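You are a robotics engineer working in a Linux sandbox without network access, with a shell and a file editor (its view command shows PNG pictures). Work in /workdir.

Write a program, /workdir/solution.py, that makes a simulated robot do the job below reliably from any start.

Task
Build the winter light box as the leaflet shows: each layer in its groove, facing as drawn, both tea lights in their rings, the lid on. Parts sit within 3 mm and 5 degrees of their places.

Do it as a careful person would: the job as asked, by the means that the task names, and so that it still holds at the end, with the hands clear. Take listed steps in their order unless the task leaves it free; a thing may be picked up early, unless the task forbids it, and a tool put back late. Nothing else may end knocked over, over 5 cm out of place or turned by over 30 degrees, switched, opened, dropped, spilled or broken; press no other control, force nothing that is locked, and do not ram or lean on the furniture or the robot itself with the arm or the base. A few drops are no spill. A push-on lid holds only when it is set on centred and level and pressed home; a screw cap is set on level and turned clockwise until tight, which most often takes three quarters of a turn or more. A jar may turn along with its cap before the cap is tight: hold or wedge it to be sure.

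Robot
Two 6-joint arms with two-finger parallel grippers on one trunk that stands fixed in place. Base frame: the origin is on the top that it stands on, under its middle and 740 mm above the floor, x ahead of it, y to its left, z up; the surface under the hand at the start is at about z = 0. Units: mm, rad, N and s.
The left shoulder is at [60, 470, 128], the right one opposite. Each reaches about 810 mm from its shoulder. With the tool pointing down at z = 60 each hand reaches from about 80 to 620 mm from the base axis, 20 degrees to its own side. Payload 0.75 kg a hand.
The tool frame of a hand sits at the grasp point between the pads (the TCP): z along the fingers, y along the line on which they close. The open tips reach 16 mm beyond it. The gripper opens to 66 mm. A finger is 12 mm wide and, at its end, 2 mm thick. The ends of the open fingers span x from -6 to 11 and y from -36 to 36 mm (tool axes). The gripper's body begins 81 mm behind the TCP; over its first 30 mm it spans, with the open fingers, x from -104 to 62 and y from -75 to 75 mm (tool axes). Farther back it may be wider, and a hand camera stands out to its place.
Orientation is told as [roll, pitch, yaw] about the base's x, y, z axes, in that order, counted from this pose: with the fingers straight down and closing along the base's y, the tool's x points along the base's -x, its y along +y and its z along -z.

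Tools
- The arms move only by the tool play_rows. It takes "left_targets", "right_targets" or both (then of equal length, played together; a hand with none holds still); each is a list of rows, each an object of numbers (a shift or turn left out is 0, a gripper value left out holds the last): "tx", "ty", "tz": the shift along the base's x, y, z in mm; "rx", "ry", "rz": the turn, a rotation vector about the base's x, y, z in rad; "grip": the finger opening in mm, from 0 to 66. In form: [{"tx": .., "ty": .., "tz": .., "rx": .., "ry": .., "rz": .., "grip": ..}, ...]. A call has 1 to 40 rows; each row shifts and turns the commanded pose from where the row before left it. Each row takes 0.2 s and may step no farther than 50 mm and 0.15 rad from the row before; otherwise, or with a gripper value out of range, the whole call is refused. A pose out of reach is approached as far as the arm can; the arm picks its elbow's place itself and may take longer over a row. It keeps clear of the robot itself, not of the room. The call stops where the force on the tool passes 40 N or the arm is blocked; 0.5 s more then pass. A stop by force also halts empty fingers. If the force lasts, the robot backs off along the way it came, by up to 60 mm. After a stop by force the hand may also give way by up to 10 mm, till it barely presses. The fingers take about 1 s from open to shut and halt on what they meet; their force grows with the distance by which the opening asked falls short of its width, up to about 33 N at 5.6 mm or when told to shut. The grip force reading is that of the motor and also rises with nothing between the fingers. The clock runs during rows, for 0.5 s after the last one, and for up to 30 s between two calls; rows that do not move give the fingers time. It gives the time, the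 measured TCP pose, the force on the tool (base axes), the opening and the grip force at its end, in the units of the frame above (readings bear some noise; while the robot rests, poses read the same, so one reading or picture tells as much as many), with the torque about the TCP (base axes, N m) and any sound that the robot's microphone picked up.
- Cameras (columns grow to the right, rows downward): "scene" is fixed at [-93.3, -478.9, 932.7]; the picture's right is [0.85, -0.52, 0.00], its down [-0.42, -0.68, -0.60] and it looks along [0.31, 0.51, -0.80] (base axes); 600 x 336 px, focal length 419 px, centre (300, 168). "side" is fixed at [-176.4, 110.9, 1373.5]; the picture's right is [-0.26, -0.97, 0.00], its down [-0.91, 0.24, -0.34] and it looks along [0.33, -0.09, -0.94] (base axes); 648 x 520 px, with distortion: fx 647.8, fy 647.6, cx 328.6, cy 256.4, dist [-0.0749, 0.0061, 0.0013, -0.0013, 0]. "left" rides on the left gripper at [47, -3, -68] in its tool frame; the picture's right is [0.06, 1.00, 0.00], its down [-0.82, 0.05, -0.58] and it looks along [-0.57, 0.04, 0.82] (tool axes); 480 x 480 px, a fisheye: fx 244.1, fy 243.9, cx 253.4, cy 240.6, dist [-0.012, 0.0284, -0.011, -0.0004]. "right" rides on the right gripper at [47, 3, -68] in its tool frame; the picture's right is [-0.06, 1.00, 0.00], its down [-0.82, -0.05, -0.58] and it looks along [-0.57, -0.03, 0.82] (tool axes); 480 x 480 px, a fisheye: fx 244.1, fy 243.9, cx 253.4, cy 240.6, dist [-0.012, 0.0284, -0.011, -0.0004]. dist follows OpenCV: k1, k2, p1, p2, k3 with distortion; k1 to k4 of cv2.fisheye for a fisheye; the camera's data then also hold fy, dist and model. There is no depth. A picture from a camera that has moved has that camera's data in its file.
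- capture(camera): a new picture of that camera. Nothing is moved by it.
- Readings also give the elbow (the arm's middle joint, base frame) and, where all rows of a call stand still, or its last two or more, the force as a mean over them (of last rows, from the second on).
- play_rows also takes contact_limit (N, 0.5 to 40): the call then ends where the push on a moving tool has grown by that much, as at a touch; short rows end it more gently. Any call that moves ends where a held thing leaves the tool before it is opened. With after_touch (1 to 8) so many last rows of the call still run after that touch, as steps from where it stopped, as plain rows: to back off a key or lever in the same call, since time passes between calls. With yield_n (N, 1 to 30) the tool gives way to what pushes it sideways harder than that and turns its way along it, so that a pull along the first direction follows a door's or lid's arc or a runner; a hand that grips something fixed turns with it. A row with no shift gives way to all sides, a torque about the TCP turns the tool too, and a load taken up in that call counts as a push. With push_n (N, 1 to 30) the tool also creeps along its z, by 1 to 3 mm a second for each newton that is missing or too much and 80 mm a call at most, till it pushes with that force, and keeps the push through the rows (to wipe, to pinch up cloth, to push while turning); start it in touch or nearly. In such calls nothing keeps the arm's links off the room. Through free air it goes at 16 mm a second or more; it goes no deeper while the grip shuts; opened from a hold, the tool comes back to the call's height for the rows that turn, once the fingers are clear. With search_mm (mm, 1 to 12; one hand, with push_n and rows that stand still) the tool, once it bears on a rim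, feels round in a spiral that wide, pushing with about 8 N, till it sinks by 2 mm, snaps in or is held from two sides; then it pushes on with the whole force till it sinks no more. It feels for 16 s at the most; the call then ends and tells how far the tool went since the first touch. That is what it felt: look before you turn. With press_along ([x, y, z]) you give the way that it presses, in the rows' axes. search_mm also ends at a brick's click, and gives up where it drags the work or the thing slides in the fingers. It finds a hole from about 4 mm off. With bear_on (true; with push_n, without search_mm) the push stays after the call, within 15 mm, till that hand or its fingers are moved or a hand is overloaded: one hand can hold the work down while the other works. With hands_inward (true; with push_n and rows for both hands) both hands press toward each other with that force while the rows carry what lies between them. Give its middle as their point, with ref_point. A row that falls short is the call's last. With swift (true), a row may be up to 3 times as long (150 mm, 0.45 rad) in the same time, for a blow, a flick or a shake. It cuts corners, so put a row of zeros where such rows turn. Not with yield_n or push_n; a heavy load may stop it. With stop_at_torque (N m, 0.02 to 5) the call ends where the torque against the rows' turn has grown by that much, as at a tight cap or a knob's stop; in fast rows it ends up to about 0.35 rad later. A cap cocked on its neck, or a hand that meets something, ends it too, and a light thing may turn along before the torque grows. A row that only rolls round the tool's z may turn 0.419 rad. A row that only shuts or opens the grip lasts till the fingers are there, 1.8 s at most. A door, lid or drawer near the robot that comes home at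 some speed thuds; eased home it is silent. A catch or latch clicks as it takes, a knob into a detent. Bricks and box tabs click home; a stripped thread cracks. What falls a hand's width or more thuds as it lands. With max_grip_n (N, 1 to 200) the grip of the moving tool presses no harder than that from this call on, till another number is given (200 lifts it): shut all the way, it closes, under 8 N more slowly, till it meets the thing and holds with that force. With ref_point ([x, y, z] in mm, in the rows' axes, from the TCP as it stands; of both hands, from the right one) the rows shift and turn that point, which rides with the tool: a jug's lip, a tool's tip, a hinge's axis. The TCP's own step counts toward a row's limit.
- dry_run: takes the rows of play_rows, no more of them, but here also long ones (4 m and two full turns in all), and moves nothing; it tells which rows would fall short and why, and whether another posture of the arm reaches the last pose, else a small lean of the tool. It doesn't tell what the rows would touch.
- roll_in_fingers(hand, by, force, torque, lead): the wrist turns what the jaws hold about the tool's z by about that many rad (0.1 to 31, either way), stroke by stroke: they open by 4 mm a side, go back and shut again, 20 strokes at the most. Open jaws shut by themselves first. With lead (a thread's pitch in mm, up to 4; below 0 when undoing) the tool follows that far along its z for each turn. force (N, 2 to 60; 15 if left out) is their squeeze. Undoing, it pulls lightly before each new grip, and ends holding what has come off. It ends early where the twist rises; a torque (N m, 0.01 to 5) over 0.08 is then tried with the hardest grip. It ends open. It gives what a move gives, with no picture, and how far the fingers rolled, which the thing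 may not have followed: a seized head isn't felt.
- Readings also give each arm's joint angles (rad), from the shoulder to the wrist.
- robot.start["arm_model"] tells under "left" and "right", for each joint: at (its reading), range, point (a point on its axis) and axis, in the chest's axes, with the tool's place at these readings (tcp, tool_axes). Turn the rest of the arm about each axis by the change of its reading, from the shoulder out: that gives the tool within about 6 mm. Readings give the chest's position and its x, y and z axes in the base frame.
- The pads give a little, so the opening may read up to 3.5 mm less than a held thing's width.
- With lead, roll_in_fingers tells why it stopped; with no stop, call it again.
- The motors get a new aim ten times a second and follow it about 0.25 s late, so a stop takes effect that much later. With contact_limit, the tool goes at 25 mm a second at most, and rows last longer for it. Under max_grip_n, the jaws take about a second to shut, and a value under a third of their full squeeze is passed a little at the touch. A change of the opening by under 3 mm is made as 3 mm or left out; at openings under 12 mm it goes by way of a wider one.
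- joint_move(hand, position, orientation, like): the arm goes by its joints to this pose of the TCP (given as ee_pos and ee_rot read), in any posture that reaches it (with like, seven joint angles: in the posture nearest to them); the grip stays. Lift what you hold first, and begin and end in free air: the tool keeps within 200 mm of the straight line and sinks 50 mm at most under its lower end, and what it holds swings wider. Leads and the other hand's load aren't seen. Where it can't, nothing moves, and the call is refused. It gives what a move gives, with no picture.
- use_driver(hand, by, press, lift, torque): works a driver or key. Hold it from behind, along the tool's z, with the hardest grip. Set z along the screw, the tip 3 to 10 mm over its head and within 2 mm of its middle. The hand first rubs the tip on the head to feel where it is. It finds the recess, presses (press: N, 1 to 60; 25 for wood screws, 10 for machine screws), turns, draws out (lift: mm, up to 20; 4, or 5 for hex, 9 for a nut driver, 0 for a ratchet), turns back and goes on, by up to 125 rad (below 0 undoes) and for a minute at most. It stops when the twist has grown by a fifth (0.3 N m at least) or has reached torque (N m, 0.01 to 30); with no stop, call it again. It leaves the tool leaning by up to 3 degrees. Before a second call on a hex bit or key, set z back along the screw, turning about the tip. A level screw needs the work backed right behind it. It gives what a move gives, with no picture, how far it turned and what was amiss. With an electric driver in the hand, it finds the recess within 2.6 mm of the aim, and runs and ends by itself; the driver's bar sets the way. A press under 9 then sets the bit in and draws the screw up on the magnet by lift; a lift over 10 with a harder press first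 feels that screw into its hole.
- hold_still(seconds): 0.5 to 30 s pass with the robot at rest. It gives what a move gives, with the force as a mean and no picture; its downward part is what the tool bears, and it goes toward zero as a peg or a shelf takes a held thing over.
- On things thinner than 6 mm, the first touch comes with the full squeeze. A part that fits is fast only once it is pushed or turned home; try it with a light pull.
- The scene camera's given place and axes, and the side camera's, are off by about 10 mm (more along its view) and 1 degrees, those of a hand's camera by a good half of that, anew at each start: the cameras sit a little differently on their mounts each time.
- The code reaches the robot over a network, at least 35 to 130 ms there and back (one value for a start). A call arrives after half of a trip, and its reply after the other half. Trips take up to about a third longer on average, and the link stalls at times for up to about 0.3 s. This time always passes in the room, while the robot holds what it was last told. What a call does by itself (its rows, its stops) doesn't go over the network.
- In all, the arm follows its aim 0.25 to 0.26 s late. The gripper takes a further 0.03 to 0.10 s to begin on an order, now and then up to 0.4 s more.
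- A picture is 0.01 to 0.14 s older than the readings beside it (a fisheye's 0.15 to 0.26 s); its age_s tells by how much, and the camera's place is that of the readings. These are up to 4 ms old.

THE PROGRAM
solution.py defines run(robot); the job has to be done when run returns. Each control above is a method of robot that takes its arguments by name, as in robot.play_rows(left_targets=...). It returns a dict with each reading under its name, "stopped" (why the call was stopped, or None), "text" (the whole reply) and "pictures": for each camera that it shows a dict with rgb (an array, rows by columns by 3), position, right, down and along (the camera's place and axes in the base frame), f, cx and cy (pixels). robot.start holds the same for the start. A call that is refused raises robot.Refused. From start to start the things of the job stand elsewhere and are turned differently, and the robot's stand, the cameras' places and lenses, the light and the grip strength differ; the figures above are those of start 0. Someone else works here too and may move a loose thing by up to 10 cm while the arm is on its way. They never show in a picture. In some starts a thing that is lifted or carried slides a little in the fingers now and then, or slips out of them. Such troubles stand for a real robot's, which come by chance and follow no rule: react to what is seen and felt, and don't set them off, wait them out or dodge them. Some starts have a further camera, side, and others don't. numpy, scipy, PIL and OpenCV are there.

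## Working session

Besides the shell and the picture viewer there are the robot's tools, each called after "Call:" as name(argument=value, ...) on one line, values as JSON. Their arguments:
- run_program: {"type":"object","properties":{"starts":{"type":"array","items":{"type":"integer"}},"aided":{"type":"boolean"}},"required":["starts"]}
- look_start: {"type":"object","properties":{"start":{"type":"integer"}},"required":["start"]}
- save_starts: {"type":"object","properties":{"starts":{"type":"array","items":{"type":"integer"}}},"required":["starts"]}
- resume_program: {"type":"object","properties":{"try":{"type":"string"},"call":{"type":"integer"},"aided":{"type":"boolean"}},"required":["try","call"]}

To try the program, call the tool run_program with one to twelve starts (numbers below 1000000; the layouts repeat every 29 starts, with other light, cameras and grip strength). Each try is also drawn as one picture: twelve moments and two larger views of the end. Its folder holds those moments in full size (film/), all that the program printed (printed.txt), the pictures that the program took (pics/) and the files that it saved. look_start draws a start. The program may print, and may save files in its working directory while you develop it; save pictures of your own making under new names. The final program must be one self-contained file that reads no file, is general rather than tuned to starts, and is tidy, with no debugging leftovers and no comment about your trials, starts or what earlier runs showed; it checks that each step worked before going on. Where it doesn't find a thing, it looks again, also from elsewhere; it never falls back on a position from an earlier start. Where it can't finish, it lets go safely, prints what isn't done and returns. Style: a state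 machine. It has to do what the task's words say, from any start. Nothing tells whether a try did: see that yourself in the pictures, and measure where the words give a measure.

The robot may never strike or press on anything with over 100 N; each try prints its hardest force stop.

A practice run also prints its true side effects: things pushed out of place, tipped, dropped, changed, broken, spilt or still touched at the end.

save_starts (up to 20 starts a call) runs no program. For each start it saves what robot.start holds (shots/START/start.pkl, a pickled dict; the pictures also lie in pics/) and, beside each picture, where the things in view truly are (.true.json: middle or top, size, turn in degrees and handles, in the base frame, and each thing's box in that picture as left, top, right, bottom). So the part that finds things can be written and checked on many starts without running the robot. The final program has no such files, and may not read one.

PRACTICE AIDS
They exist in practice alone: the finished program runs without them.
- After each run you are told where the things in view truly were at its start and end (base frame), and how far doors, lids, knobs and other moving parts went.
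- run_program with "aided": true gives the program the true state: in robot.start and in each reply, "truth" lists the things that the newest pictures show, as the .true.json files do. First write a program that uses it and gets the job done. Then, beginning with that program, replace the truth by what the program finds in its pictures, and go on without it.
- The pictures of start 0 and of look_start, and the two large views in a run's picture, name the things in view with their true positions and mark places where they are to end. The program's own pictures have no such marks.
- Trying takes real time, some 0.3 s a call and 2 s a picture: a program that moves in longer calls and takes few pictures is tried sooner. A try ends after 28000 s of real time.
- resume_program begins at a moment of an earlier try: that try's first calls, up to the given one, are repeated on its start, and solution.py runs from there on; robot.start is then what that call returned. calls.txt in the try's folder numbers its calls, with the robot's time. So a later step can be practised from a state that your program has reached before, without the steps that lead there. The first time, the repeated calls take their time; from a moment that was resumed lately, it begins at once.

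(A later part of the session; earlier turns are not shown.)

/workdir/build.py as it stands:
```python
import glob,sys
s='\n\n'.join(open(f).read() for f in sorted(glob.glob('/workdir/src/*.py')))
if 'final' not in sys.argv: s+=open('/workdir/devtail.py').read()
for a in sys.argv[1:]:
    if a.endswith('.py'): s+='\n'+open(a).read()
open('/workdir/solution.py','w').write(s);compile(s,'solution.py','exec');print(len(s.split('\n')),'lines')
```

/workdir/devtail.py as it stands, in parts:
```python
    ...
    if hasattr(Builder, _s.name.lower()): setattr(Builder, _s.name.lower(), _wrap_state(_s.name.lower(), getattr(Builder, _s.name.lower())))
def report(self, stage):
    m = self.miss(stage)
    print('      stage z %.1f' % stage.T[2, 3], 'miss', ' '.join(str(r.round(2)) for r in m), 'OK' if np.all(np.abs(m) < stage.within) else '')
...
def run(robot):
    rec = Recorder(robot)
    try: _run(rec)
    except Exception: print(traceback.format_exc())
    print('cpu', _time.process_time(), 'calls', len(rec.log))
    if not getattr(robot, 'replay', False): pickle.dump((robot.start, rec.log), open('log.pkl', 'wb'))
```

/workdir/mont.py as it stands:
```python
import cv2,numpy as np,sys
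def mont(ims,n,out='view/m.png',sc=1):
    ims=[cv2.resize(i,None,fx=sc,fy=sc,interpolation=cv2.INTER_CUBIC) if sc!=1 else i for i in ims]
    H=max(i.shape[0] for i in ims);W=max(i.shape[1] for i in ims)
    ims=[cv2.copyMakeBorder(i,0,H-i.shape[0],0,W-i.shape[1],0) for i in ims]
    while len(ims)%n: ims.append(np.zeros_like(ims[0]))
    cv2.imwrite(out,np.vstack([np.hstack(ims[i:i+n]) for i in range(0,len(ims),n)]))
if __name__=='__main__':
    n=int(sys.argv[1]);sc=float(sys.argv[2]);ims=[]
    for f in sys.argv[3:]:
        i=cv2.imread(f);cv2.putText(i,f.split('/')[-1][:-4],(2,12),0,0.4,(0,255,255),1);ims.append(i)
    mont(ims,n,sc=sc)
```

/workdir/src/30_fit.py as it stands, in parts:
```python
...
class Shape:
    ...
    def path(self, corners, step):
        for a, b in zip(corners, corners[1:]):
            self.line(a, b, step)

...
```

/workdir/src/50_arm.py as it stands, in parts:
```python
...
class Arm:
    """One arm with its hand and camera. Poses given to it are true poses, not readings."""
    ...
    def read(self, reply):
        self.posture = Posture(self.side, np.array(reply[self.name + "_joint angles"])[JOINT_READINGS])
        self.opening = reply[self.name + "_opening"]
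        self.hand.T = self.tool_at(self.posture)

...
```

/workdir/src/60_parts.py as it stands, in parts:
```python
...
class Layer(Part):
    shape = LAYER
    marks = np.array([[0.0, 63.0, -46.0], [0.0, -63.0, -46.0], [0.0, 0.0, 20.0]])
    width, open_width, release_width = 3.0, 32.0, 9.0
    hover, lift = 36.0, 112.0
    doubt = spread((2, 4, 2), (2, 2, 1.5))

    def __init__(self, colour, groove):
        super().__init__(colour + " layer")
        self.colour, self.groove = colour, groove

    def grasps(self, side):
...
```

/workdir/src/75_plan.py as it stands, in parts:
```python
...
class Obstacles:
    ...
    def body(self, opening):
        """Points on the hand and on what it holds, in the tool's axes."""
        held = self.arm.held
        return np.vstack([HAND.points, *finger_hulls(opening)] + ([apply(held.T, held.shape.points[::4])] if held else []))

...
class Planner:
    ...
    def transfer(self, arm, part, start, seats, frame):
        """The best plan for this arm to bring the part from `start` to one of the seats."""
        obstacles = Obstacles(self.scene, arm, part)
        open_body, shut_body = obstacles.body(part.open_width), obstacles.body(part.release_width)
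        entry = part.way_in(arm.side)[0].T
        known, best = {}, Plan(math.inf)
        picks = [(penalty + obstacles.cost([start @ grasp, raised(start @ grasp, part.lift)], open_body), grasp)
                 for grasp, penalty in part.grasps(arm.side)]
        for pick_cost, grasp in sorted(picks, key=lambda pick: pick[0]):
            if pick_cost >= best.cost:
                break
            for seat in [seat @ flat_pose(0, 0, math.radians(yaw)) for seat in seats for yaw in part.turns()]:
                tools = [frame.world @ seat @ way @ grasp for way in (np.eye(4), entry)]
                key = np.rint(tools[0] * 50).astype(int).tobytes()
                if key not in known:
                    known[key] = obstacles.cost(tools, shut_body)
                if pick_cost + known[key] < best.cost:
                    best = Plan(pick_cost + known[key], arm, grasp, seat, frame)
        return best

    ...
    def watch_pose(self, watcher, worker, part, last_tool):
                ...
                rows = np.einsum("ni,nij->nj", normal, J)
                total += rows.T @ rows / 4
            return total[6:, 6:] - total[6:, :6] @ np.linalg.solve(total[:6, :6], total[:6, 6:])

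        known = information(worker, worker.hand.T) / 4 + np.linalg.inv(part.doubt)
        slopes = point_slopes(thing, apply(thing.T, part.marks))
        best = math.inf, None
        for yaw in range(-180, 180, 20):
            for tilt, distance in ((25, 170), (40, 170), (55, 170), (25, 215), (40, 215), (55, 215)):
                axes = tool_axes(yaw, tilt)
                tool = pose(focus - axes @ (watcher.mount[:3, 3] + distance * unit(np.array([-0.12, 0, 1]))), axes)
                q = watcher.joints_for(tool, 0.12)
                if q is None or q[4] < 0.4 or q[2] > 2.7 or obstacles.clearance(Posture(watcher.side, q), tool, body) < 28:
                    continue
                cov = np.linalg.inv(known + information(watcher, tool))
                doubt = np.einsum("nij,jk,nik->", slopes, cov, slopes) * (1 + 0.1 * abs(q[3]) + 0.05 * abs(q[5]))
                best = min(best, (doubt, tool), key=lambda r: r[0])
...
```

```bash
cd /workdir && cut -c1-250 runs/008_start0/printed.txt | head -90; python replay.py 8 own show=24,34,44,112,121,139 >/dev/null
```

```text
== survey  call 0 t=0 open [66.0, 66.0]
   look#14 | l d 5.5,2.75 kit 0.90/228 case 0.96/416 part 0.00/0 | r d 4.6,1.18 kit 0.78/172 case 0.89/376 part 0.00/0 | case 0.0 -0.0 0.0 0.6s
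== choose  call 14 t=14.7 open [65.7, 66.0]
== approach first tea light call 14 t=14.7 open [65.7, 66.0]
   look#19 | l d 3.0,0.43 kit 0.89/64 case 0.96/101 part 0.98/104 | case -0.0 -0.2 0.0 dpart [-0.5  0.6  0.3  0.1  0.5 -0. ] 0.3s
   look#21 | l d 1.4,0.18 kit 0.94/53 case 0.98/96 part 0.91/120 | case 0.4 -0.2 0.2 dpart [ 0.3 -0.1 -0.5  0.6  0.4  0. ] 0.3s
   plan left cost 5.8 seat [54.  34.  13.4] tool z [-0.  0. -1.] x [-0.26  0.96  0.  ]
== grasp first tea light call 25 t=36.1 open [53.6, 66.0]
   look#28 | l d 1.0,0.21 kit 0.96/54 case 0.88/106 part 0.73/93 | case 0.2 -0.5 0.3 dpart [ 0.  -1.3  0.6 -0.2 -0.7 -0.1] 0.2s
== carry first tea light call 28 t=39.7 open [35.6, 66.0]
   look#31 | l d 2.5,0.45 kit 0.96/74 case 0.73/169 part 0.88/94 | case 0.0 0.0 -0.1 dpart [ 0.  -0.1 -0.1 -0.   0.3 -0. ] 0.3s
== insert first tea light call 31 t=46.5 open [35.6, 66.0]
   look#33 | l d 1.4,0.22 kit 1.00/65 case 0.66/166 part 0.86/91 | case 0.0 -0.0 -0.1 dpart [-0.  -0.  -0.  -0.2  0.1  0. ] 0.3s
      stage z 7.5 miss [-0.47  1.35  0.58] 
   look#35 | l d 1.0,0.16 kit 0.98/64 case 0.64/162 part 0.83/92 | case 0.1 -0.4 0.1 dpart [ 0.1  0.  -0.   0.  -0.1  0. ] 0.3s
      stage z 7.5 miss [-0.71  0.71 -1.54] 
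   look#37 | l d 0.9,0.11 kit 0.97/67 case 0.70/161 part 0.87/93 | case -0.0 -0.3 0.0 dpart [-0.1  0.1  0.1  0.1  0.   0. ] 0.2s
      stage z 7.5 miss [-0.81 -0.72 -1.38] 
   look#39 | l d 0.7,0.18 kit 0.96/68 case 0.68/164 part 0.85/93 | case -0.0 -0.3 0.0 dpart [-0.  0.  0.  0.  0.  0.] 0.3s
      stage z 7.5 miss [ 0.16 -0.81 -1.57] 
   look#41 | l d 0.7,0.13 kit 0.99/68 case 0.73/156 part 0.84/92 | case 0.0 -0.3 0.0 dpart [0. 0. 0. 0. 0. 0.] 0.3s
      stage z 7.5 miss [ 0.24 -0.18 -1.08] OK
   look#43 | l d 0.4,0.07 kit 0.97/68 case 0.67/155 part 0.84/92 | case -0.1 -0.5 -0.0 dpart [ 0.1 -0.2 -0.2 -0.4 -0.   0. ] 0.3s
      stage z 1.0 miss [0.74 0.31 2.01] 
   look#45 | l d 1.1,0.17 kit 0.97/68 case 0.62/159 part 0.74/93 | case 0.1 -0.4 0.0 dpart [ 0.2 -0.5 -0.5 -0.7 -0.2  0. ] 0.3s
      stage z 1.0 miss [0.35 0.88 0.53] OK
== release first tea light call 45 t=59.3 open [35.6, 66.0]
== check first tea light call 49 t=66.7 open [65.7, 66.0]
   look#50 | l d 0.7,0.18 kit 0.97/106 case 0.80/239 part 0.93/108 | case -0.0 -0.2 -0.0 dpart [ 0.6  0.6 -0.1 -1.4 -0.8  0. ] 0.3s
first tea light sits: True [ 0.59  0.63 -0.08 -1.37 -0.84  0.  ]
== choose first tea light call 50 t=66.7 open [65.7, 66.0]
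== approach second tea light call 50 t=66.7 open [65.7, 66.0]
   look#55 | l d 1.3,0.39 kit 0.90/51 case 0.52/14 part 0.97/104 | case -0.4 -0.3 0.1 dpart [-0.7 -0.4 -0.3 -0.4 -0.4 -0. ] 0.2s
   look#57 | l d 1.0,0.24 kit 0.80/46 case 0.00/0 part 0.91/117 | case -0.4 -0.3 0.1 dpart [ 0.6  0.2 -0.3  0.4  0.4  0. ] 0.2s
   plan left cost 6.3 seat [ 54.  -34.   13.4] tool z [ 0.  0. -1.] x [0.71 0.71 0.  ]
== grasp second tea light call 58 t=81.6 open [53.6, 66.0]
   look#61 | l d 0.8,0.02 kit 0.85/40 case 0.72/22 part 0.81/93 | case -0.6 -0.5 0.1 dpart [-0.1  2.1 -0.9  0.1  0.1 -0.1] 0.2s
== carry second tea light call 61 t=85.0 open [35.6, 66.0]
   look#65 | l d 0.8,0.09 kit 0.98/46 case 0.86/273 part 0.84/94 | case -0.2 0.1 0.0 dpart [ 0.   0.1  0.   0.2 -0.1 -0. ] 0.3s
== insert second tea light call 65 t=95.8 open [35.6, 66.0]
   look#67 | l d 1.1,0.29 kit 0.56/18 case 0.77/242 part 0.80/91 | case -0.0 -0.1 0.0 dpart [-0.   0.   0.   0.   0.  -0.1] 0.3s
      stage z 7.5 miss [-0.08 -0.68 -1.89] 
   look#69 | l d 1.9,0.26 kit 0.60/17 case 0.76/238 part 0.81/93 | case -0.3 0.2 0.1 dpart [-0.1  0.   0.1 -0.   0.1 -0.1] 0.3s
      stage z 7.5 miss [-0.61 -1.16 -3.17] 
   look#71 | l d 0.6,0.11 kit 0.56/17 case 0.75/236 part 0.81/93 | case -0.6 0.3 0.2 dpart [ 0.1  0.  -0.1  0.1 -0.1 -0.1] 0.3s
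      stage z 7.5 miss [-0.   -1.08 -3.32] 
   look#73 | l d 0.7,0.08 kit 0.56/17 case 0.77/250 part 0.82/95 | case -0.6 0.6 0.3 dpart [-0.1 -0.1 -0.  -0.1  0.3 -0.1] 0.3s
      stage z 7.5 miss [ 0.8  -0.54  0.2 ] 
   look#75 | l d 0.7,0.05 kit 0.82/28 case 0.79/249 part 0.84/94 | case -0.5 0.6 0.2 dpart [-0.  -0.   0.  -0.2 -0.  -0.1] 0.2s
      stage z 7.5 miss [ 0.26 -0.33  0.33] OK
   look#77 | l d 0.4,0.08 kit 0.64/25 case 0.74/220 part 0.81/94 | case -0.6 0.8 0.2 dpart [ 0.1  0.  -0.   0.2 -0.3 -0.1] 0.2s
      stage z 1.0 miss [-0.17  0.73  1.66] 
   look#79 | l d 0.6,0.06 kit 0.48/14 case 0.72/218 part 0.68/93 | case -0.6 0.7 0.2 dpart [ 0.2  0.  -0.3  0.  -0.1  0. ] 0.3s
      stage z 1.0 miss [-0.69 -0.11 -0.7 ] OK
== release second tea light call 79 t=109.6 open [35.6, 66.0]
== check second tea light call 83 t=116.8 open [65.4, 66.0]
   look#84 | l d 0.6,0.14 kit 0.95/43 case 0.87/430 part 0.88/105 | case -0.6 0.6 0.2 dpart [-0.6  0.2  0.1  0.2 -0.9 -0. ] 0.3s
second tea light sits: True [-0.63  0.17  0.08  0.15 -0.86 -0.  ]
== choose second tea light call 84 t=116.8 open [65.4, 66.0]
== approach blue layer call 84 t=116.8 open [65.4, 66.0]
   look#88 | l d 2.2,0.30 kit 0.98/173 case 0.85/55 part 0.98/171 | case -0.5 -0.3 0.2 dpart [-0.1  0.1  0.4 -0.2  0.1 -0.1] 0.3s
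   look#90 | l d 0.5,0.08 kit 0.95/173 case 0.89/44 part 0.97/181 | case -0.6 -0.6 0.2 dpart [-0.1  1.   0.3  0.4 -0.   0.1] 0.3s
   plan left cost 5.4 seat [ 7.   0.  59.4] tool z [ 0.   -0.47 -0.88] x [-0.    0.88 -0.47]
== grasp blue layer call 93 t=131.5 open [31.6, 66.0]
   look#96 | l d 0.5,0.12 kit 0.97/151 case 0.87/290 part 0.90/123 | case -0.6 0.1 0.2 dpart [ 0.7  0.4  0.8  0.1 -0.5  0.1] 0.3s
== carry blue layer call 96 t=136.7 open [1.9, 66.0]
   look#103 | l d 2.4,0.18 kit 0.92/92 case 0.91/409 part 0.94/128 | r d 3.3,0.47 kit 0.95/139 case 0.82/320 part 0.92/140 | case -0.4 0.8 0.2 dpart [ 0.  -2.3 -1.4 -0.5  0.1 -0.1] 0.6s
== insert blue layer call 103 t=153.1 open [1.9, 66.0]
   look#106 | l d 1.8,0.12 kit 0.97/90 case 0.91/414 part 0.88/131 | r d 0.3,0.04 kit 0.94/138 case 0.83/306 part 0.90/144 | case -0.5 1.0 0.2 dpart [ 0.   0.1  0.   0.2 -0.   0. ] 0.6s
      stage z 100.9 miss [ 0.54 -0.58  2.96] [ 0.39 -0.58  3.11] [ 0.37 -0.5   3.03] 
   look#109 | l d 0.7,0.07 kit 0.97/91 case 0.91/413 part 0.89/131 | r d 0.3,0.02 kit 0.96/136 case 0.83/297 part 0.94/143 | case -0.5 1.0 0.2 dpart [-0.  -0.2 -0.1 -0.1  0.  -0. ] 0.6s
      stage z 100.9 miss [ 0.21  0.08 -0.85] [ 0.25  0.08 -0.72] [ 0.19  0.15 -0.79] OK
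   look#112 | l d 0.3,0.07 kit 0.97/89 case 0.88/414 part 0.89/128 | r d 0.1,0.03 kit 0.93/136 case 0.83/278 part 0.93/148 | case -0.4 0.9 0.2 dpart [ 0.   0.2  0.   0.  -0.1 -0. ] 0.5s
      stage z 92.4 miss [-0.33 -0.81  0.05] [-0.75 -0.81 -0.16] [-0.5  -0.92 -0.05] 
   look#115 | l d 1.3,0.17 kit 0.99/91 case 0.89/408 part 0.88/125 | r d 0.2,0.04 kit 0.92/132 case 0.84/275 part 0.92/141 | case -0.4 0.9 0.2 dpart [ 0.1  0.2 -1.5  0.  -0.   0.1] 0.5s
      stage z 92.4 miss [-0.37  0.11 -2.84] [-0.13  0.11 -3.13] [-0.09 -0.05 -2.98] 
   look#118 | l d 1.1,0.12 kit 0.98/86 case 0.90/410 part 0.91/127 | r d 0.1,0.03 kit 0.96/134 case 0.81/277 part 0.92/146 | case -0.5 1.2 0.2 dpart [-0.1 -0.2  1.5 -0.2  0.1 -0. ] 0.5s
      stage z 92.4 miss [ 0.02  0.31 -1.35] [ 0.72  0.31 -1.6 ] [ 0.55  0.17 -1.48] OK
   look#121 | l d 0.6,0.07 kit 0.98/84 case 0.91/411 part 0.91/118 | r d 0.2,0.02 kit 0.98/128 case 0.80/265 part 0.91/146 | case -0.4 1.4 0.3 dpart [-0.2 -0.1 -0.2  0.   0.3 -0. ] 0.6s
      stage z 82.9 miss [ 0.67 -0.95  0.84] [ 0.71 -0.95  1.55] [ 0.63 -0.58  1.2 ] OK
   look#124 | l d 0.3,0.04 kit 0.99/76 case 0.90/397 part 0.79/106 | r d 0.2,0.03 kit 0.98/128 case 0.75/232 part 0.94/124 | case -0.4 1.7 0.3 dpart [ 0.1  0.   0.1  0.3 -0.1  0. ] 0.6s
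      stage z 63.6 miss [ 0.41  0.69 -0.04] [ 0.19  0.7  -0.73] [ 0.04  0.33 -0.39] OK
   look#127 | l d 0.6,0.12 kit 1.00/58 case 0.89/354 part 0.71/80 | r d 0.2,0.02 kit 0.97/128 case 0.74/241 part 0.88/103 | case -0.7 1.9 0.4 dpart [ 0.2 -0.   0.2  0.1 -0.3  0.1] 0.6s
      stage z 33.6 miss [-0.24  0.35  0.38] [-0.25  0.35 -0.65] [-0.38 -0.19 -0.13] OK
   look#130 | l d 0.8,0.24 kit 1.00/44 case 0.84/296 part 0.92/38 | r d 0.1,0.03 kit 0.98/130 case 0.76/296 part 0.85/79 | case -0.8 1.9 0.4 dpart [-0.1  0.3  0.2 -0.3  0.1  0. ] 0.6s
      stage z 7.6 miss [-0.43  0.13 -1.76] [-0.38  0.13 -1.22] [-0.21  0.41 -1.49] OK
   look#133 | l d 0.9,0.18 kit 0.97/39 case 0.84/288 part 0.96/28 | r d 0.3,0.04 kit 0.96/130 case 0.77/306 part 0.87/77 | case -0.7 2.0 0.4 dpart [-0.  -0.4  0.4  0.2 -0.1 -0.1] 0.6s
      stage z 1.1 miss [ 0.43 -0.15 -0.17] [ 0.69 -0.15 -0.4 ] [ 0.62 -0.26 -0.29] OK
== release blue layer call 133 t=180.9 open [1.9, 66.0]
== check blue layer call 137 t=189.1 open [66.0, 66.0]Traceback (most recent call last):
  File "/workdir/replay.py", line 32, in <module>
    d,start,log=load(sys.argv[1]);opt=dict(a.split('=') for a in sys.argv[2:] if '=' in a)
                ~~~~^^^^^^^^^^^^^
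  File "/workdir/replay.py", line 6, in load
    start,log=pickle.load(open(d+'/log.pkl','rb'));return d,start,log
                          ~~~~^^^^^^^^^^^^^^^^^^^
FileNotFoundError: [Errno 2] No such file or directory: '/workdir/runs/008_start0/log.pkl'
```

```bash
cd /workdir && ls -la runs/008_start0 runs/007_start0 | head -30; ls runs/008_start0/pics | wc -l; tail -3 runs/008_start0/printed.txt; ls -la runs/005_start0/log.pkl
```

```text
runs/007_start0:
total 828
drwxr-xr-x 4 agent agent   4096 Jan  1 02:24 .
drwxr-xr-x 8 agent agent   4096 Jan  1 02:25 ..
drwxr-xr-x 2 agent agent   4096 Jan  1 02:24 film
-rw-r--r-- 1 agent agent 765641 Jan  1  1970 film.png
drwxr-xr-x 2 agent agent   4096 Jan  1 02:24 pics
-rw-r--r-- 1 agent agent    775 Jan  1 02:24 printed.txt
-rw-r--r-- 1 agent agent  60092 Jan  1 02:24 solution.py

runs/008_start0:
total 1452
drwxr-xr-x 4 agent agent    4096 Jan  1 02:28 .
drwxr-xr-x 8 agent agent    4096 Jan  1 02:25 ..
-rw-r--r-- 1 agent agent    2760 Jan  1  1970 calls.txt
drwxr-xr-x 2 agent agent    4096 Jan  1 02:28 film
-rw-r--r-- 1 agent agent 1391580 Jan  1  1970 film.png
drwxr-xr-x 2 agent agent    4096 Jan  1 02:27 pics
-rw-r--r-- 1 agent agent    9841 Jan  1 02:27 printed.txt
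-rw-r--r-- 1 agent agent   60115 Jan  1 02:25 solution.py
126
<run_path>.Setback: no way to take the purple layer to its place

cpu 21.080192036 calls 139
-rw-r--r-- 1 agent agent 36645254 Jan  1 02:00 runs/005_start0/log.pkl
```

```bash
cd /workdir && sed -i "s/if not getattr(robot, 'replay', False):/if type(robot).__name__ != 'Replay':/" devtail.py && python - <<'E'
p='/workdir/src/75_plan.py';s=open(p).read()
s=s.replace("obstacles.body(part.open_width), obstacles.body(part.release_width)","obstacles.body(part.open_width), obstacles.body(part.release_width - 4)")
s=s.replace("((25, 170), (40, 170), (55, 170), (25, 215), (40, 215), (55, 215))","((t, d) for t in (25, 40, 55) for d in (170, 215, 265))")
open(p,'w').write(s)
p='/workdir/src/60_parts.py';s=open(p).read()
s=s.replace("3.0, 32.0, 9.0","3.0, 32.0, 8.0")
open(p,'w').write(s)
p='/workdir/devtail.py';s=open(p).read()
s=s.replace("def report(self","""MOVES = []
def _wrap_follow(f):
    def follow(self, path, pace):
        q0, s0 = self.posture.q, self.slack.copy()
        f(self, path, pace)
        MOVES.append((len(self.robot.log), self.name, pace, q0, np.array(path[-1]), self.posture.q, s0, self.slack.copy(), self.held is not None))
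    return follow
Arm.follow = _wrap_follow(Arm.follow)
def report(self""").replace("pickle.dump((robot.start, rec.log), open('log.pkl', 'wb'))","pickle.dump((robot.start, rec.log), open('log.pkl', 'wb')); pickle.dump(MOVES, open('moves.pkl', 'wb'))")
open(p,'w').write(s)
E
python build.py
```

```text
1338 lines
```

Call:
run_program(starts=[0,2,5], aided=true)

```text
start 0: the program ran to its end; ended at 490 s after 359 calls; force stops 0; side effects: none; picture: runs/009_start0/film.png
truly, at the start (base frame, mm): red oval layer middle [328.0, -170.0, 52.0], turned -90.0 degrees; white snowman layer middle [228.0, 230.0, 52.0], turned -90.0 degrees; brown cottage layer middle [378.0, 230.0, 52.0], turned -90.0 degrees; green fir layer middle [278.0, -170.0, 52.0], turned -90.0 degrees; teal hill layer middle [278.0, 230.0, 52.0], turned -90.0 degrees; purple mountain layer middle [378.0, -170.0, 52.0], turned -90.0 degrees; blue sky layer middle [328.0, 230.0, 52.0], turned -90.0 degrees; battery tea light middle [126.0, 328.0, 25.0], turned -6.0 degrees; battery tea light middle [170.0, 249.0, 25.0], turned 59.0 degrees; red case lid middle [165.0, -243.0, 24.0], turned -92.0 degrees; grooved case middle [225.0, 30.0, 57.0], turned -90.0 degrees; beige project board middle [268.0, 30.0, 11.0], turned -90.0 degrees; light box leaflet middle [536.0, 30.0, 133.0], turned -90.0 degrees
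truly, at the end (base frame, mm): red oval layer middle [322.0, -172.0, 52.0], turned -91.0 degrees; white snowman layer middle [227.0, 229.0, 52.0], turned -91.0 degrees; brown cottage layer middle [377.0, 227.0, 52.0], turned -91.0 degrees; green fir layer middle [186.0, 33.0, 60.0], turned -81.0 degrees; teal hill layer middle [199.0, 36.0, 60.0], turned -81.0 degrees; purple mountain layer middle [212.0, 38.0, 60.0], turned -81.0 degrees; blue sky layer middle [225.0, 41.0, 60.0], turned -81.0 degrees; battery tea light middle [265.0, 81.0, 33.0], turned -13.0 degrees; battery tea light middle [276.0, 14.0, 33.0], turned -142.0 degrees; red case lid middle [159.0, -243.0, 24.0], turned -93.0 degrees; grooved case middle [218.0, 39.0, 57.0], turned -81.0 degrees; beige project board middle [265.0, 29.0, 11.0], turned -91.0 degrees; light box leaflet middle [536.0, 30.0, 133.0], turned -90.0 degrees
.09 kit 0.82/60 case 0.79/232 part 0.81/53 | l d 0.5,0.07 kit 0.97/112 case 0.95/205 part 0.75/67 | case -6.2 6.6 8.3 dpart [ 2.2  0.4 -0.1  0.9 -2.1 -1.3] 0.6s
      stage z 33.6 miss [-0.31 -0.27 -0.06] [-0.22 -0.26 -1.93] [-2.39 -1.25 -1.03] 
   look#344 | r d 0.9,0.12 kit 0.79/34 case 0.73/183 part 0.50/40 | l d 0.3,0.04 kit 0.98/112 case 0.80/241 part 0.56/45 | case -3.1 7.6 6.9 dpart [ 3.9 -0.9  1.6  0.1  1.2 -1.1] 0.6s
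      stage z 7.6 miss [-0.98 -3.16 -4.8 ] [-1.02 -3.16 -3.83] [ 0.31 -2.65 -4.33] 
   look#347 | r d 0.8,0.09 kit 0.82/34 case 0.74/180 part 0.34/32 | l d 0.2,0.04 kit 0.98/112 case 0.78/253 part 1.00/41 | case -2.1 7.5 6.9 dpart [ 1.9  0.  -4.9  2.6  2.1 -2.2] 0.6s
      stage z 1.1 miss [ 3.31 -1.48 -5.13] [-2.01 -1.3  -9.31] [ 3.29 -3.69 -7.31] 
   look#350 | r d 0.4,0.11 kit 0.86/37 case 0.73/175 part 0.49/37 | l d 0.3,0.05 kit 0.98/111 case 0.79/255 part 0.80/44 | case -0.9 8.1 7.6 dpart [ 0.4 -0.  -0.8  0.8  0.4 -0.9] 0.6s
      stage z 1.1 miss [ 7.04 -4.15 -8.25] [ 1.01 -4.01 -8.69] [ 4.6  -4.34 -8.47] 
   look#353 | r d 0.7,0.18 kit 0.76/38 case 0.74/171 part 0.56/36 | l d 0.4,0.06 kit 0.99/110 case 0.79/248 part 0.83/36 | case -3.3 8.8 9.5 dpart [ 0.   0.3 -0.4  0.5  0.   0.1] 0.6s
      stage z 1.1 miss [ 7.09 -4.34 -8.48] [ 1.42 -4.22 -8.06] [ 4.67 -4.08 -8.27] 
== release green layer call 353 t=480.6 open [65.4, 1.9]
== check green layer call 357 t=489.4 open [65.4, 66.0]
   look#359 | r d 0.8,0.25 kit 0.93/80 case 0.83/324 part 0.95/115 | l d 0.7,0.05 kit 0.98/111 case 0.91/237 part 0.83/46 | case -4.0 9.5 9.9 dpart [-0.1 -0.8  0.1 -1.5  0.1 -0.2] 0.7s
green layer sits: True [-0.08 -0.82  0.09 -1.49  0.15 -0.18]
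== choose green layer call 359 t=489.4 open [65.4, 66.0]
== approach brown layer call 359 t=489.4 open [65.4, 66.0]
Traceback (most recent call last):
  File "solution.py", line 1334, in run
    try: _run(rec)
         ~~~~^^^^^
  File "solution.py", line 1255, in run
    Builder(robot).run()
    ~~~~~~~~~~~~~~~~~~^^
  File "solution.py", line 1164, in run
    state = getattr(self, state.name.lower())()
  File "solution.py", line 1300, in g
    r = f(self)
  File "solution.py", line 1182, in approach
    self.plan = self.planner.plan(part, self.free_seats())
                ~~~~~~~~~~~~~~~~~^^^^^^^^^^^^^^^^^^^^^^^^^
  File "solution.py", line 1057, in plan
    raise Setback(f"no way to take the {part.name} to its place")
<run_path>.Setback: no way to take the brown layer to its place

cpu 66.457037522 calls 359

start 2: the program ran to its end; ended at 104 s after 83 calls; force stops 1, the hardest at 40 N; side effects: light case is still touched; picture: runs/009_start2/film.png
truly, at the start (base frame, mm): red oval layer middle [328.0, -220.0, 52.0], turned -90.0 degrees; white snowman layer middle [228.0, 180.0, 52.0], turned -90.0 degrees; brown cottage layer middle [378.0, 180.0, 52.0], turned -90.0 degrees; green fir layer middle [278.0, -220.0, 52.0], turned -90.0 degrees; teal hill layer middle [278.0, 180.0, 52.0], turned -90.0 degrees; purple mountain layer middle [378.0, -220.0, 52.0], turned -90.0 degrees; blue sky layer middle [328.0, 180.0, 52.0], turned -90.0 degrees; battery tea light middle [180.0, 185.0, 25.0], turned -164.0 degrees; battery tea light middle [185.0, 112.0, 25.0], turned 159.0 degrees; red case lid middle [174.0, -253.0, 24.0], turned 150.0 degrees; grooved case middle [225.0, -20.0, 57.0], turned -90.0 degrees; beige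 project board middle [268.0, -20.0, 11.0], turned -90.0 degrees; light box leaflet middle [536.0, -20.0, 133.0], turned -90.0 degrees
truly, at the end (base frame, mm): red oval layer middle [328.0, -220.0, 52.0], turned -90.0 degrees; white snowman layer middle [228.0, 180.0, 52.0], turned -90.0 degrees; brown cottage layer middle [378.0, 180.0, 52.0], turned -90.0 degrees; green fir layer middle [278.0, -220.0, 52.0], turned -90.0 degrees; teal hill layer middle [278.0, 180.0, 52.0], turned -90.0 degrees; purple mountain layer middle [378.0, -220.0, 52.0], turned -90.0 degrees; blue sky layer middle [328.0, 180.0, 52.0], turned -90.0 degrees; battery tea light middle [279.0, -7.0, 33.0], turned 119.0 degrees; battery tea light middle [152.0, 178.0, 25.0], turned 159.0 degrees; red case lid middle [174.0, -253.0, 24.0], turned 150.0 degrees; grooved case middle [228.0, -46.0, 57.0], turned -86.0 degrees; beige project board middle [268.0, -20.0, 11.0], turned -90.0 degrees; light box leaflet middle [536.0, -20.0, 133.0], turned -90.0 degrees
.5 miss [0.36 0.03 0.4 ] OK
   look#66 | l d 1.7,0.26 kit 0.96/69 case 0.65/217 part 0.85/92 | r d 0.1,0.04 kit 0.76/119 case 0.75/338 part 0.84/70 | case 0.2 0.2 0.1 dpart [ 0.5 -0.1 -0.5 -0.1 -0.6 -0. ] 0.6s
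      stage z 1.0 miss [-1.01  0.31  0.2 ] OK
== release first tea light call 66 t=71.4 open [35.6, 65.9]
== check first tea light call 70 t=78.8 open [65.6, 65.9]
   look#72 | l d 0.6,0.26 kit 0.93/108 case 0.83/272 part 0.95/96 | r d 0.4,0.08 kit 0.89/120 case 0.79/331 part 0.73/64 | case 0.1 0.2 0.0 dpart [-0.7  0.1  0.6 -0.4 -0.8  0. ] 0.7s
first tea light sits: True [-0.65  0.1   0.55 -0.36 -0.83  0.  ]
== choose first tea light call 72 t=78.8 open [65.6, 65.9]
== approach second tea light call 72 t=78.8 open [65.6, 65.9]
   look#79 | l d 1.9,0.10 kit 0.96/70 case 0.84/128 part 0.12/107 | case 0.8 -0.6 0.1 dpart [ -1.5 -12.3   0.8  16.    1.7  -0. ] 0.2s
   look#81 | l d 1.6,0.37 kit 0.86/51 case 0.44/177 part 0.04/117 | case -1.0 -3.0 0.5 dpart [-0.3 -0.7 -0.4  1.  -1.5 -0. ] 0.2s
      >> 83 stops so far: 1, the hardest at 40 N
      >> 83 stopped in row 10 (left hand): the force on the tool passed its limit at 40 N (the readings are from after the stop); the commanded pose is now the measured one
Traceback (most recent call last):
  File "solution.py", line 1334, in run
    try: _run(rec)
         ~~~~^^^^^
  File "solution.py", line 1255, in run
    Builder(robot).run()
    ~~~~~~~~~~~~~~~~~~^^
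  File "solution.py", line 1164, in run
    state = getattr(self, state.name.lower())()
  File "solution.py", line 1300, in g
    r = f(self)
  File "solution.py", line 1190, in approach
    arm.settle(part.world @ grasp, 1.2)
    ~~~~~~~~~~^^^^^^^^^^^^^^^^^^^^^^^^^
  File "solution.py", line 746, in settle
    self.glide(T, CALM if effort(self.hand.T, T) > 20 else GENTLE)
    ~~~~~~~~~~^^^^^^^^^^^^^^^^^^^^^^^^^^^^^^^^^^^^^^^^^^^^^^^^^^^^
  File "solution.py", line 741, in glide
    self.follow(path, pace)
    ~~~~~~~~~~~^^^^^^^^^^^^
  File "solution.py", line 1312, in follow
    f(self, path, pace)
    ~^^^^^^^^^^^^^^^^^^
  File "solution.py", line 727, in follow
    self.play(rows + [{}])
    ~~~~~~~~~^^^^^^^^^^^^^
  File "solution.py", line 703, in play
    raise Setback(f"the {self.name} arm stopped: {reply['stopped']}")
<run_path>.Setback: the left arm stopped: stopped in row 10 (left hand): the force on the tool passed its limit at 40 N (the readings are from after the stop); the commanded pose is now the measured one

cpu 15.346350286 calls 83

start 5: the program ran to its end; ended at 84 s after 71 calls; force stops 0; side effects: none; picture: runs/009_start5/film.png
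truly, at the start (base frame, mm): red oval layer middle [378.0, -270.0, 52.0], turned -90.0 degrees; white snowman layer middle [278.0, 130.0, 52.0], turned -90.0 degrees; brown cottage layer middle [428.0, 130.0, 52.0], turned -90.0 degrees; green fir layer middle [328.0, -270.0, 52.0], turned -90.0 degrees; teal hill layer middle [328.0, 130.0, 52.0], turned -90.0 degrees; purple mountain layer middle [428.0, -270.0, 52.0], turned -90.0 degrees; blue sky layer middle [378.0, 130.0, 52.0], turned -90.0 degrees; battery tea light middle [172.0, 80.0, 25.0], turned -146.0 degrees; battery tea light middle [173.0, 249.0, 25.0], turned -14.0 degrees; red case lid middle [188.0, -279.0, 24.0], turned 161.0 degrees; grooved case middle [275.0, -70.0, 57.0], turned -90.0 degrees; beige project board middle [318.0, -70.0, 11.0], turned -90.0 degrees; light box leaflet middle [580.0, -101.0, 133.0], turned -90.0 degrees
truly, at the end (base frame, mm): red oval layer middle [378.0, -270.0, 52.0], turned -90.0 degrees; white snowman layer middle [278.0, 130.0, 52.0], turned -90.0 degrees; brown cottage layer middle [428.0, 130.0, 52.0], turned -90.0 degrees; green fir layer middle [328.0, -270.0, 52.0], turned -90.0 degrees; teal hill layer middle [328.0, 130.0, 52.0], turned -90.0 degrees; purple mountain layer middle [428.0, -270.0, 52.0], turned -90.0 degrees; blue sky layer middle [378.0, 130.0, 52.0], turned -90.0 degrees; battery tea light middle [330.0, -35.0, 33.0], turned -116.0 degrees; battery tea light middle [173.0, 249.0, 25.0], turned -14.0 degrees; red case lid middle [188.0, -279.0, 24.0], turned 161.0 degrees; beige project board middle [318.0, -70.0, 11.0], turned -90.0 degrees; grooved case middle [276.0, -69.0, 57.0], turned -90.0 degrees; light box leaflet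 middle [580.0, -101.0, 133.0], turned -90.0 degrees
03 part 0.91/96 | l d 0.2,0.03 kit 0.86/100 case 0.59/286 part 0.79/58 | case 0.1 0.3 0.1 dpart [ 0.   0.1 -0.   0.2  0.1 -0. ] 0.6s
      stage z 7.5 miss [0.27 1.89 1.19] 
   look#53 | r d 0.3,0.05 kit 0.96/68 case 0.79/111 part 0.88/96 | l d 0.1,0.03 kit 0.86/100 case 0.57/286 part 0.72/60 | case 0.0 0.2 0.1 dpart [ 0.   0.  -0.1 -0.1 -0.2 -0. ] 0.6s
      stage z 7.5 miss [-1.07 -0.27  0.21] 
   look#56 | r d 0.3,0.07 kit 0.97/67 case 0.80/109 part 0.86/96 | l d 0.1,0.01 kit 0.87/99 case 0.56/287 part 0.81/64 | case 0.0 0.3 0.1 dpart [-0.   0.   0.   0.1  0.  -0. ] 0.6s
      stage z 7.5 miss [-0.35 -0.94 -0.09] 
   look#59 | r d 0.8,0.12 kit 1.00/66 case 0.82/106 part 0.89/96 | l d 0.1,0.01 kit 0.86/100 case 0.59/286 part 0.79/63 | case 0.0 0.4 0.1 dpart [-0.   0.  -0.   0.   0.1 -0. ] 0.6s
      stage z 7.5 miss [ 0.02 -0.87  0.09] 
   look#62 | r d 0.3,0.06 kit 0.95/65 case 0.76/105 part 0.89/97 | l d 0.2,0.02 kit 0.87/100 case 0.55/288 part 0.76/66 | case 0.5 0.8 0.3 dpart [ 0.   0.1 -0.1  0.   0.1 -0. ] 0.6s
      stage z 1.0 miss [1.48 0.2  3.62] 
   look#65 | r d 0.3,0.06 kit 0.94/62 case 0.65/134 part 0.71/97 | l d 0.1,0.01 kit 0.80/100 case 0.56/284 part 0.59/66 | case 0.6 1.1 0.4 dpart [-0.1 -0.3  0.3 -0.2 -0.1  0. ] 0.6s
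      stage z 1.0 miss [ 0.42 -0.72 -0.21] OK
== release first tea light call 65 t=76.0 open [66.0, 35.7]
== check first tea light call 69 t=83.7 open [66.0, 65.6]
   look#71 | r d 1.0,0.07 kit 0.97/94 case 0.92/200 part 0.88/104 | l d 0.5,0.04 kit 0.82/102 case 0.76/293 part 0.75/64 | case 0.5 0.9 0.3 dpart [ 0.4 -0.5  0.9  0.4  0.   0. ] 0.6s
first tea light sits: True [ 0.45 -0.47  0.88  0.38  0.04  0.  ]
== choose first tea light call 71 t=83.7 open [66.0, 65.6]
== approach second tea light call 71 t=83.7 open [66.0, 65.6]
Traceback (most recent call last):
  File "solution.py", line 1334, in run
    try: _run(rec)
         ~~~~^^^^^
  File "solution.py", line 1255, in run
    Builder(robot).run()
    ~~~~~~~~~~~~~~~~~~^^
  File "solution.py", line 1164, in run
    state = getattr(self, state.name.lower())()
  File "solution.py", line 1300, in g
    r = f(self)
  File "solution.py", line 1182, in approach
    self.plan = self.planner.plan(part, self.free_seats())
                ~~~~~~~~~~~~~~~~~^^^^^^^^^^^^^^^^^^^^^^^^^
  File "solution.py", line 1057, in plan
    raise Setback(f"no way to take the {part.name} to its place")
<run_path>.Setback: no way to take the second tea light to its place

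cpu 13.658678402 calls 71
```

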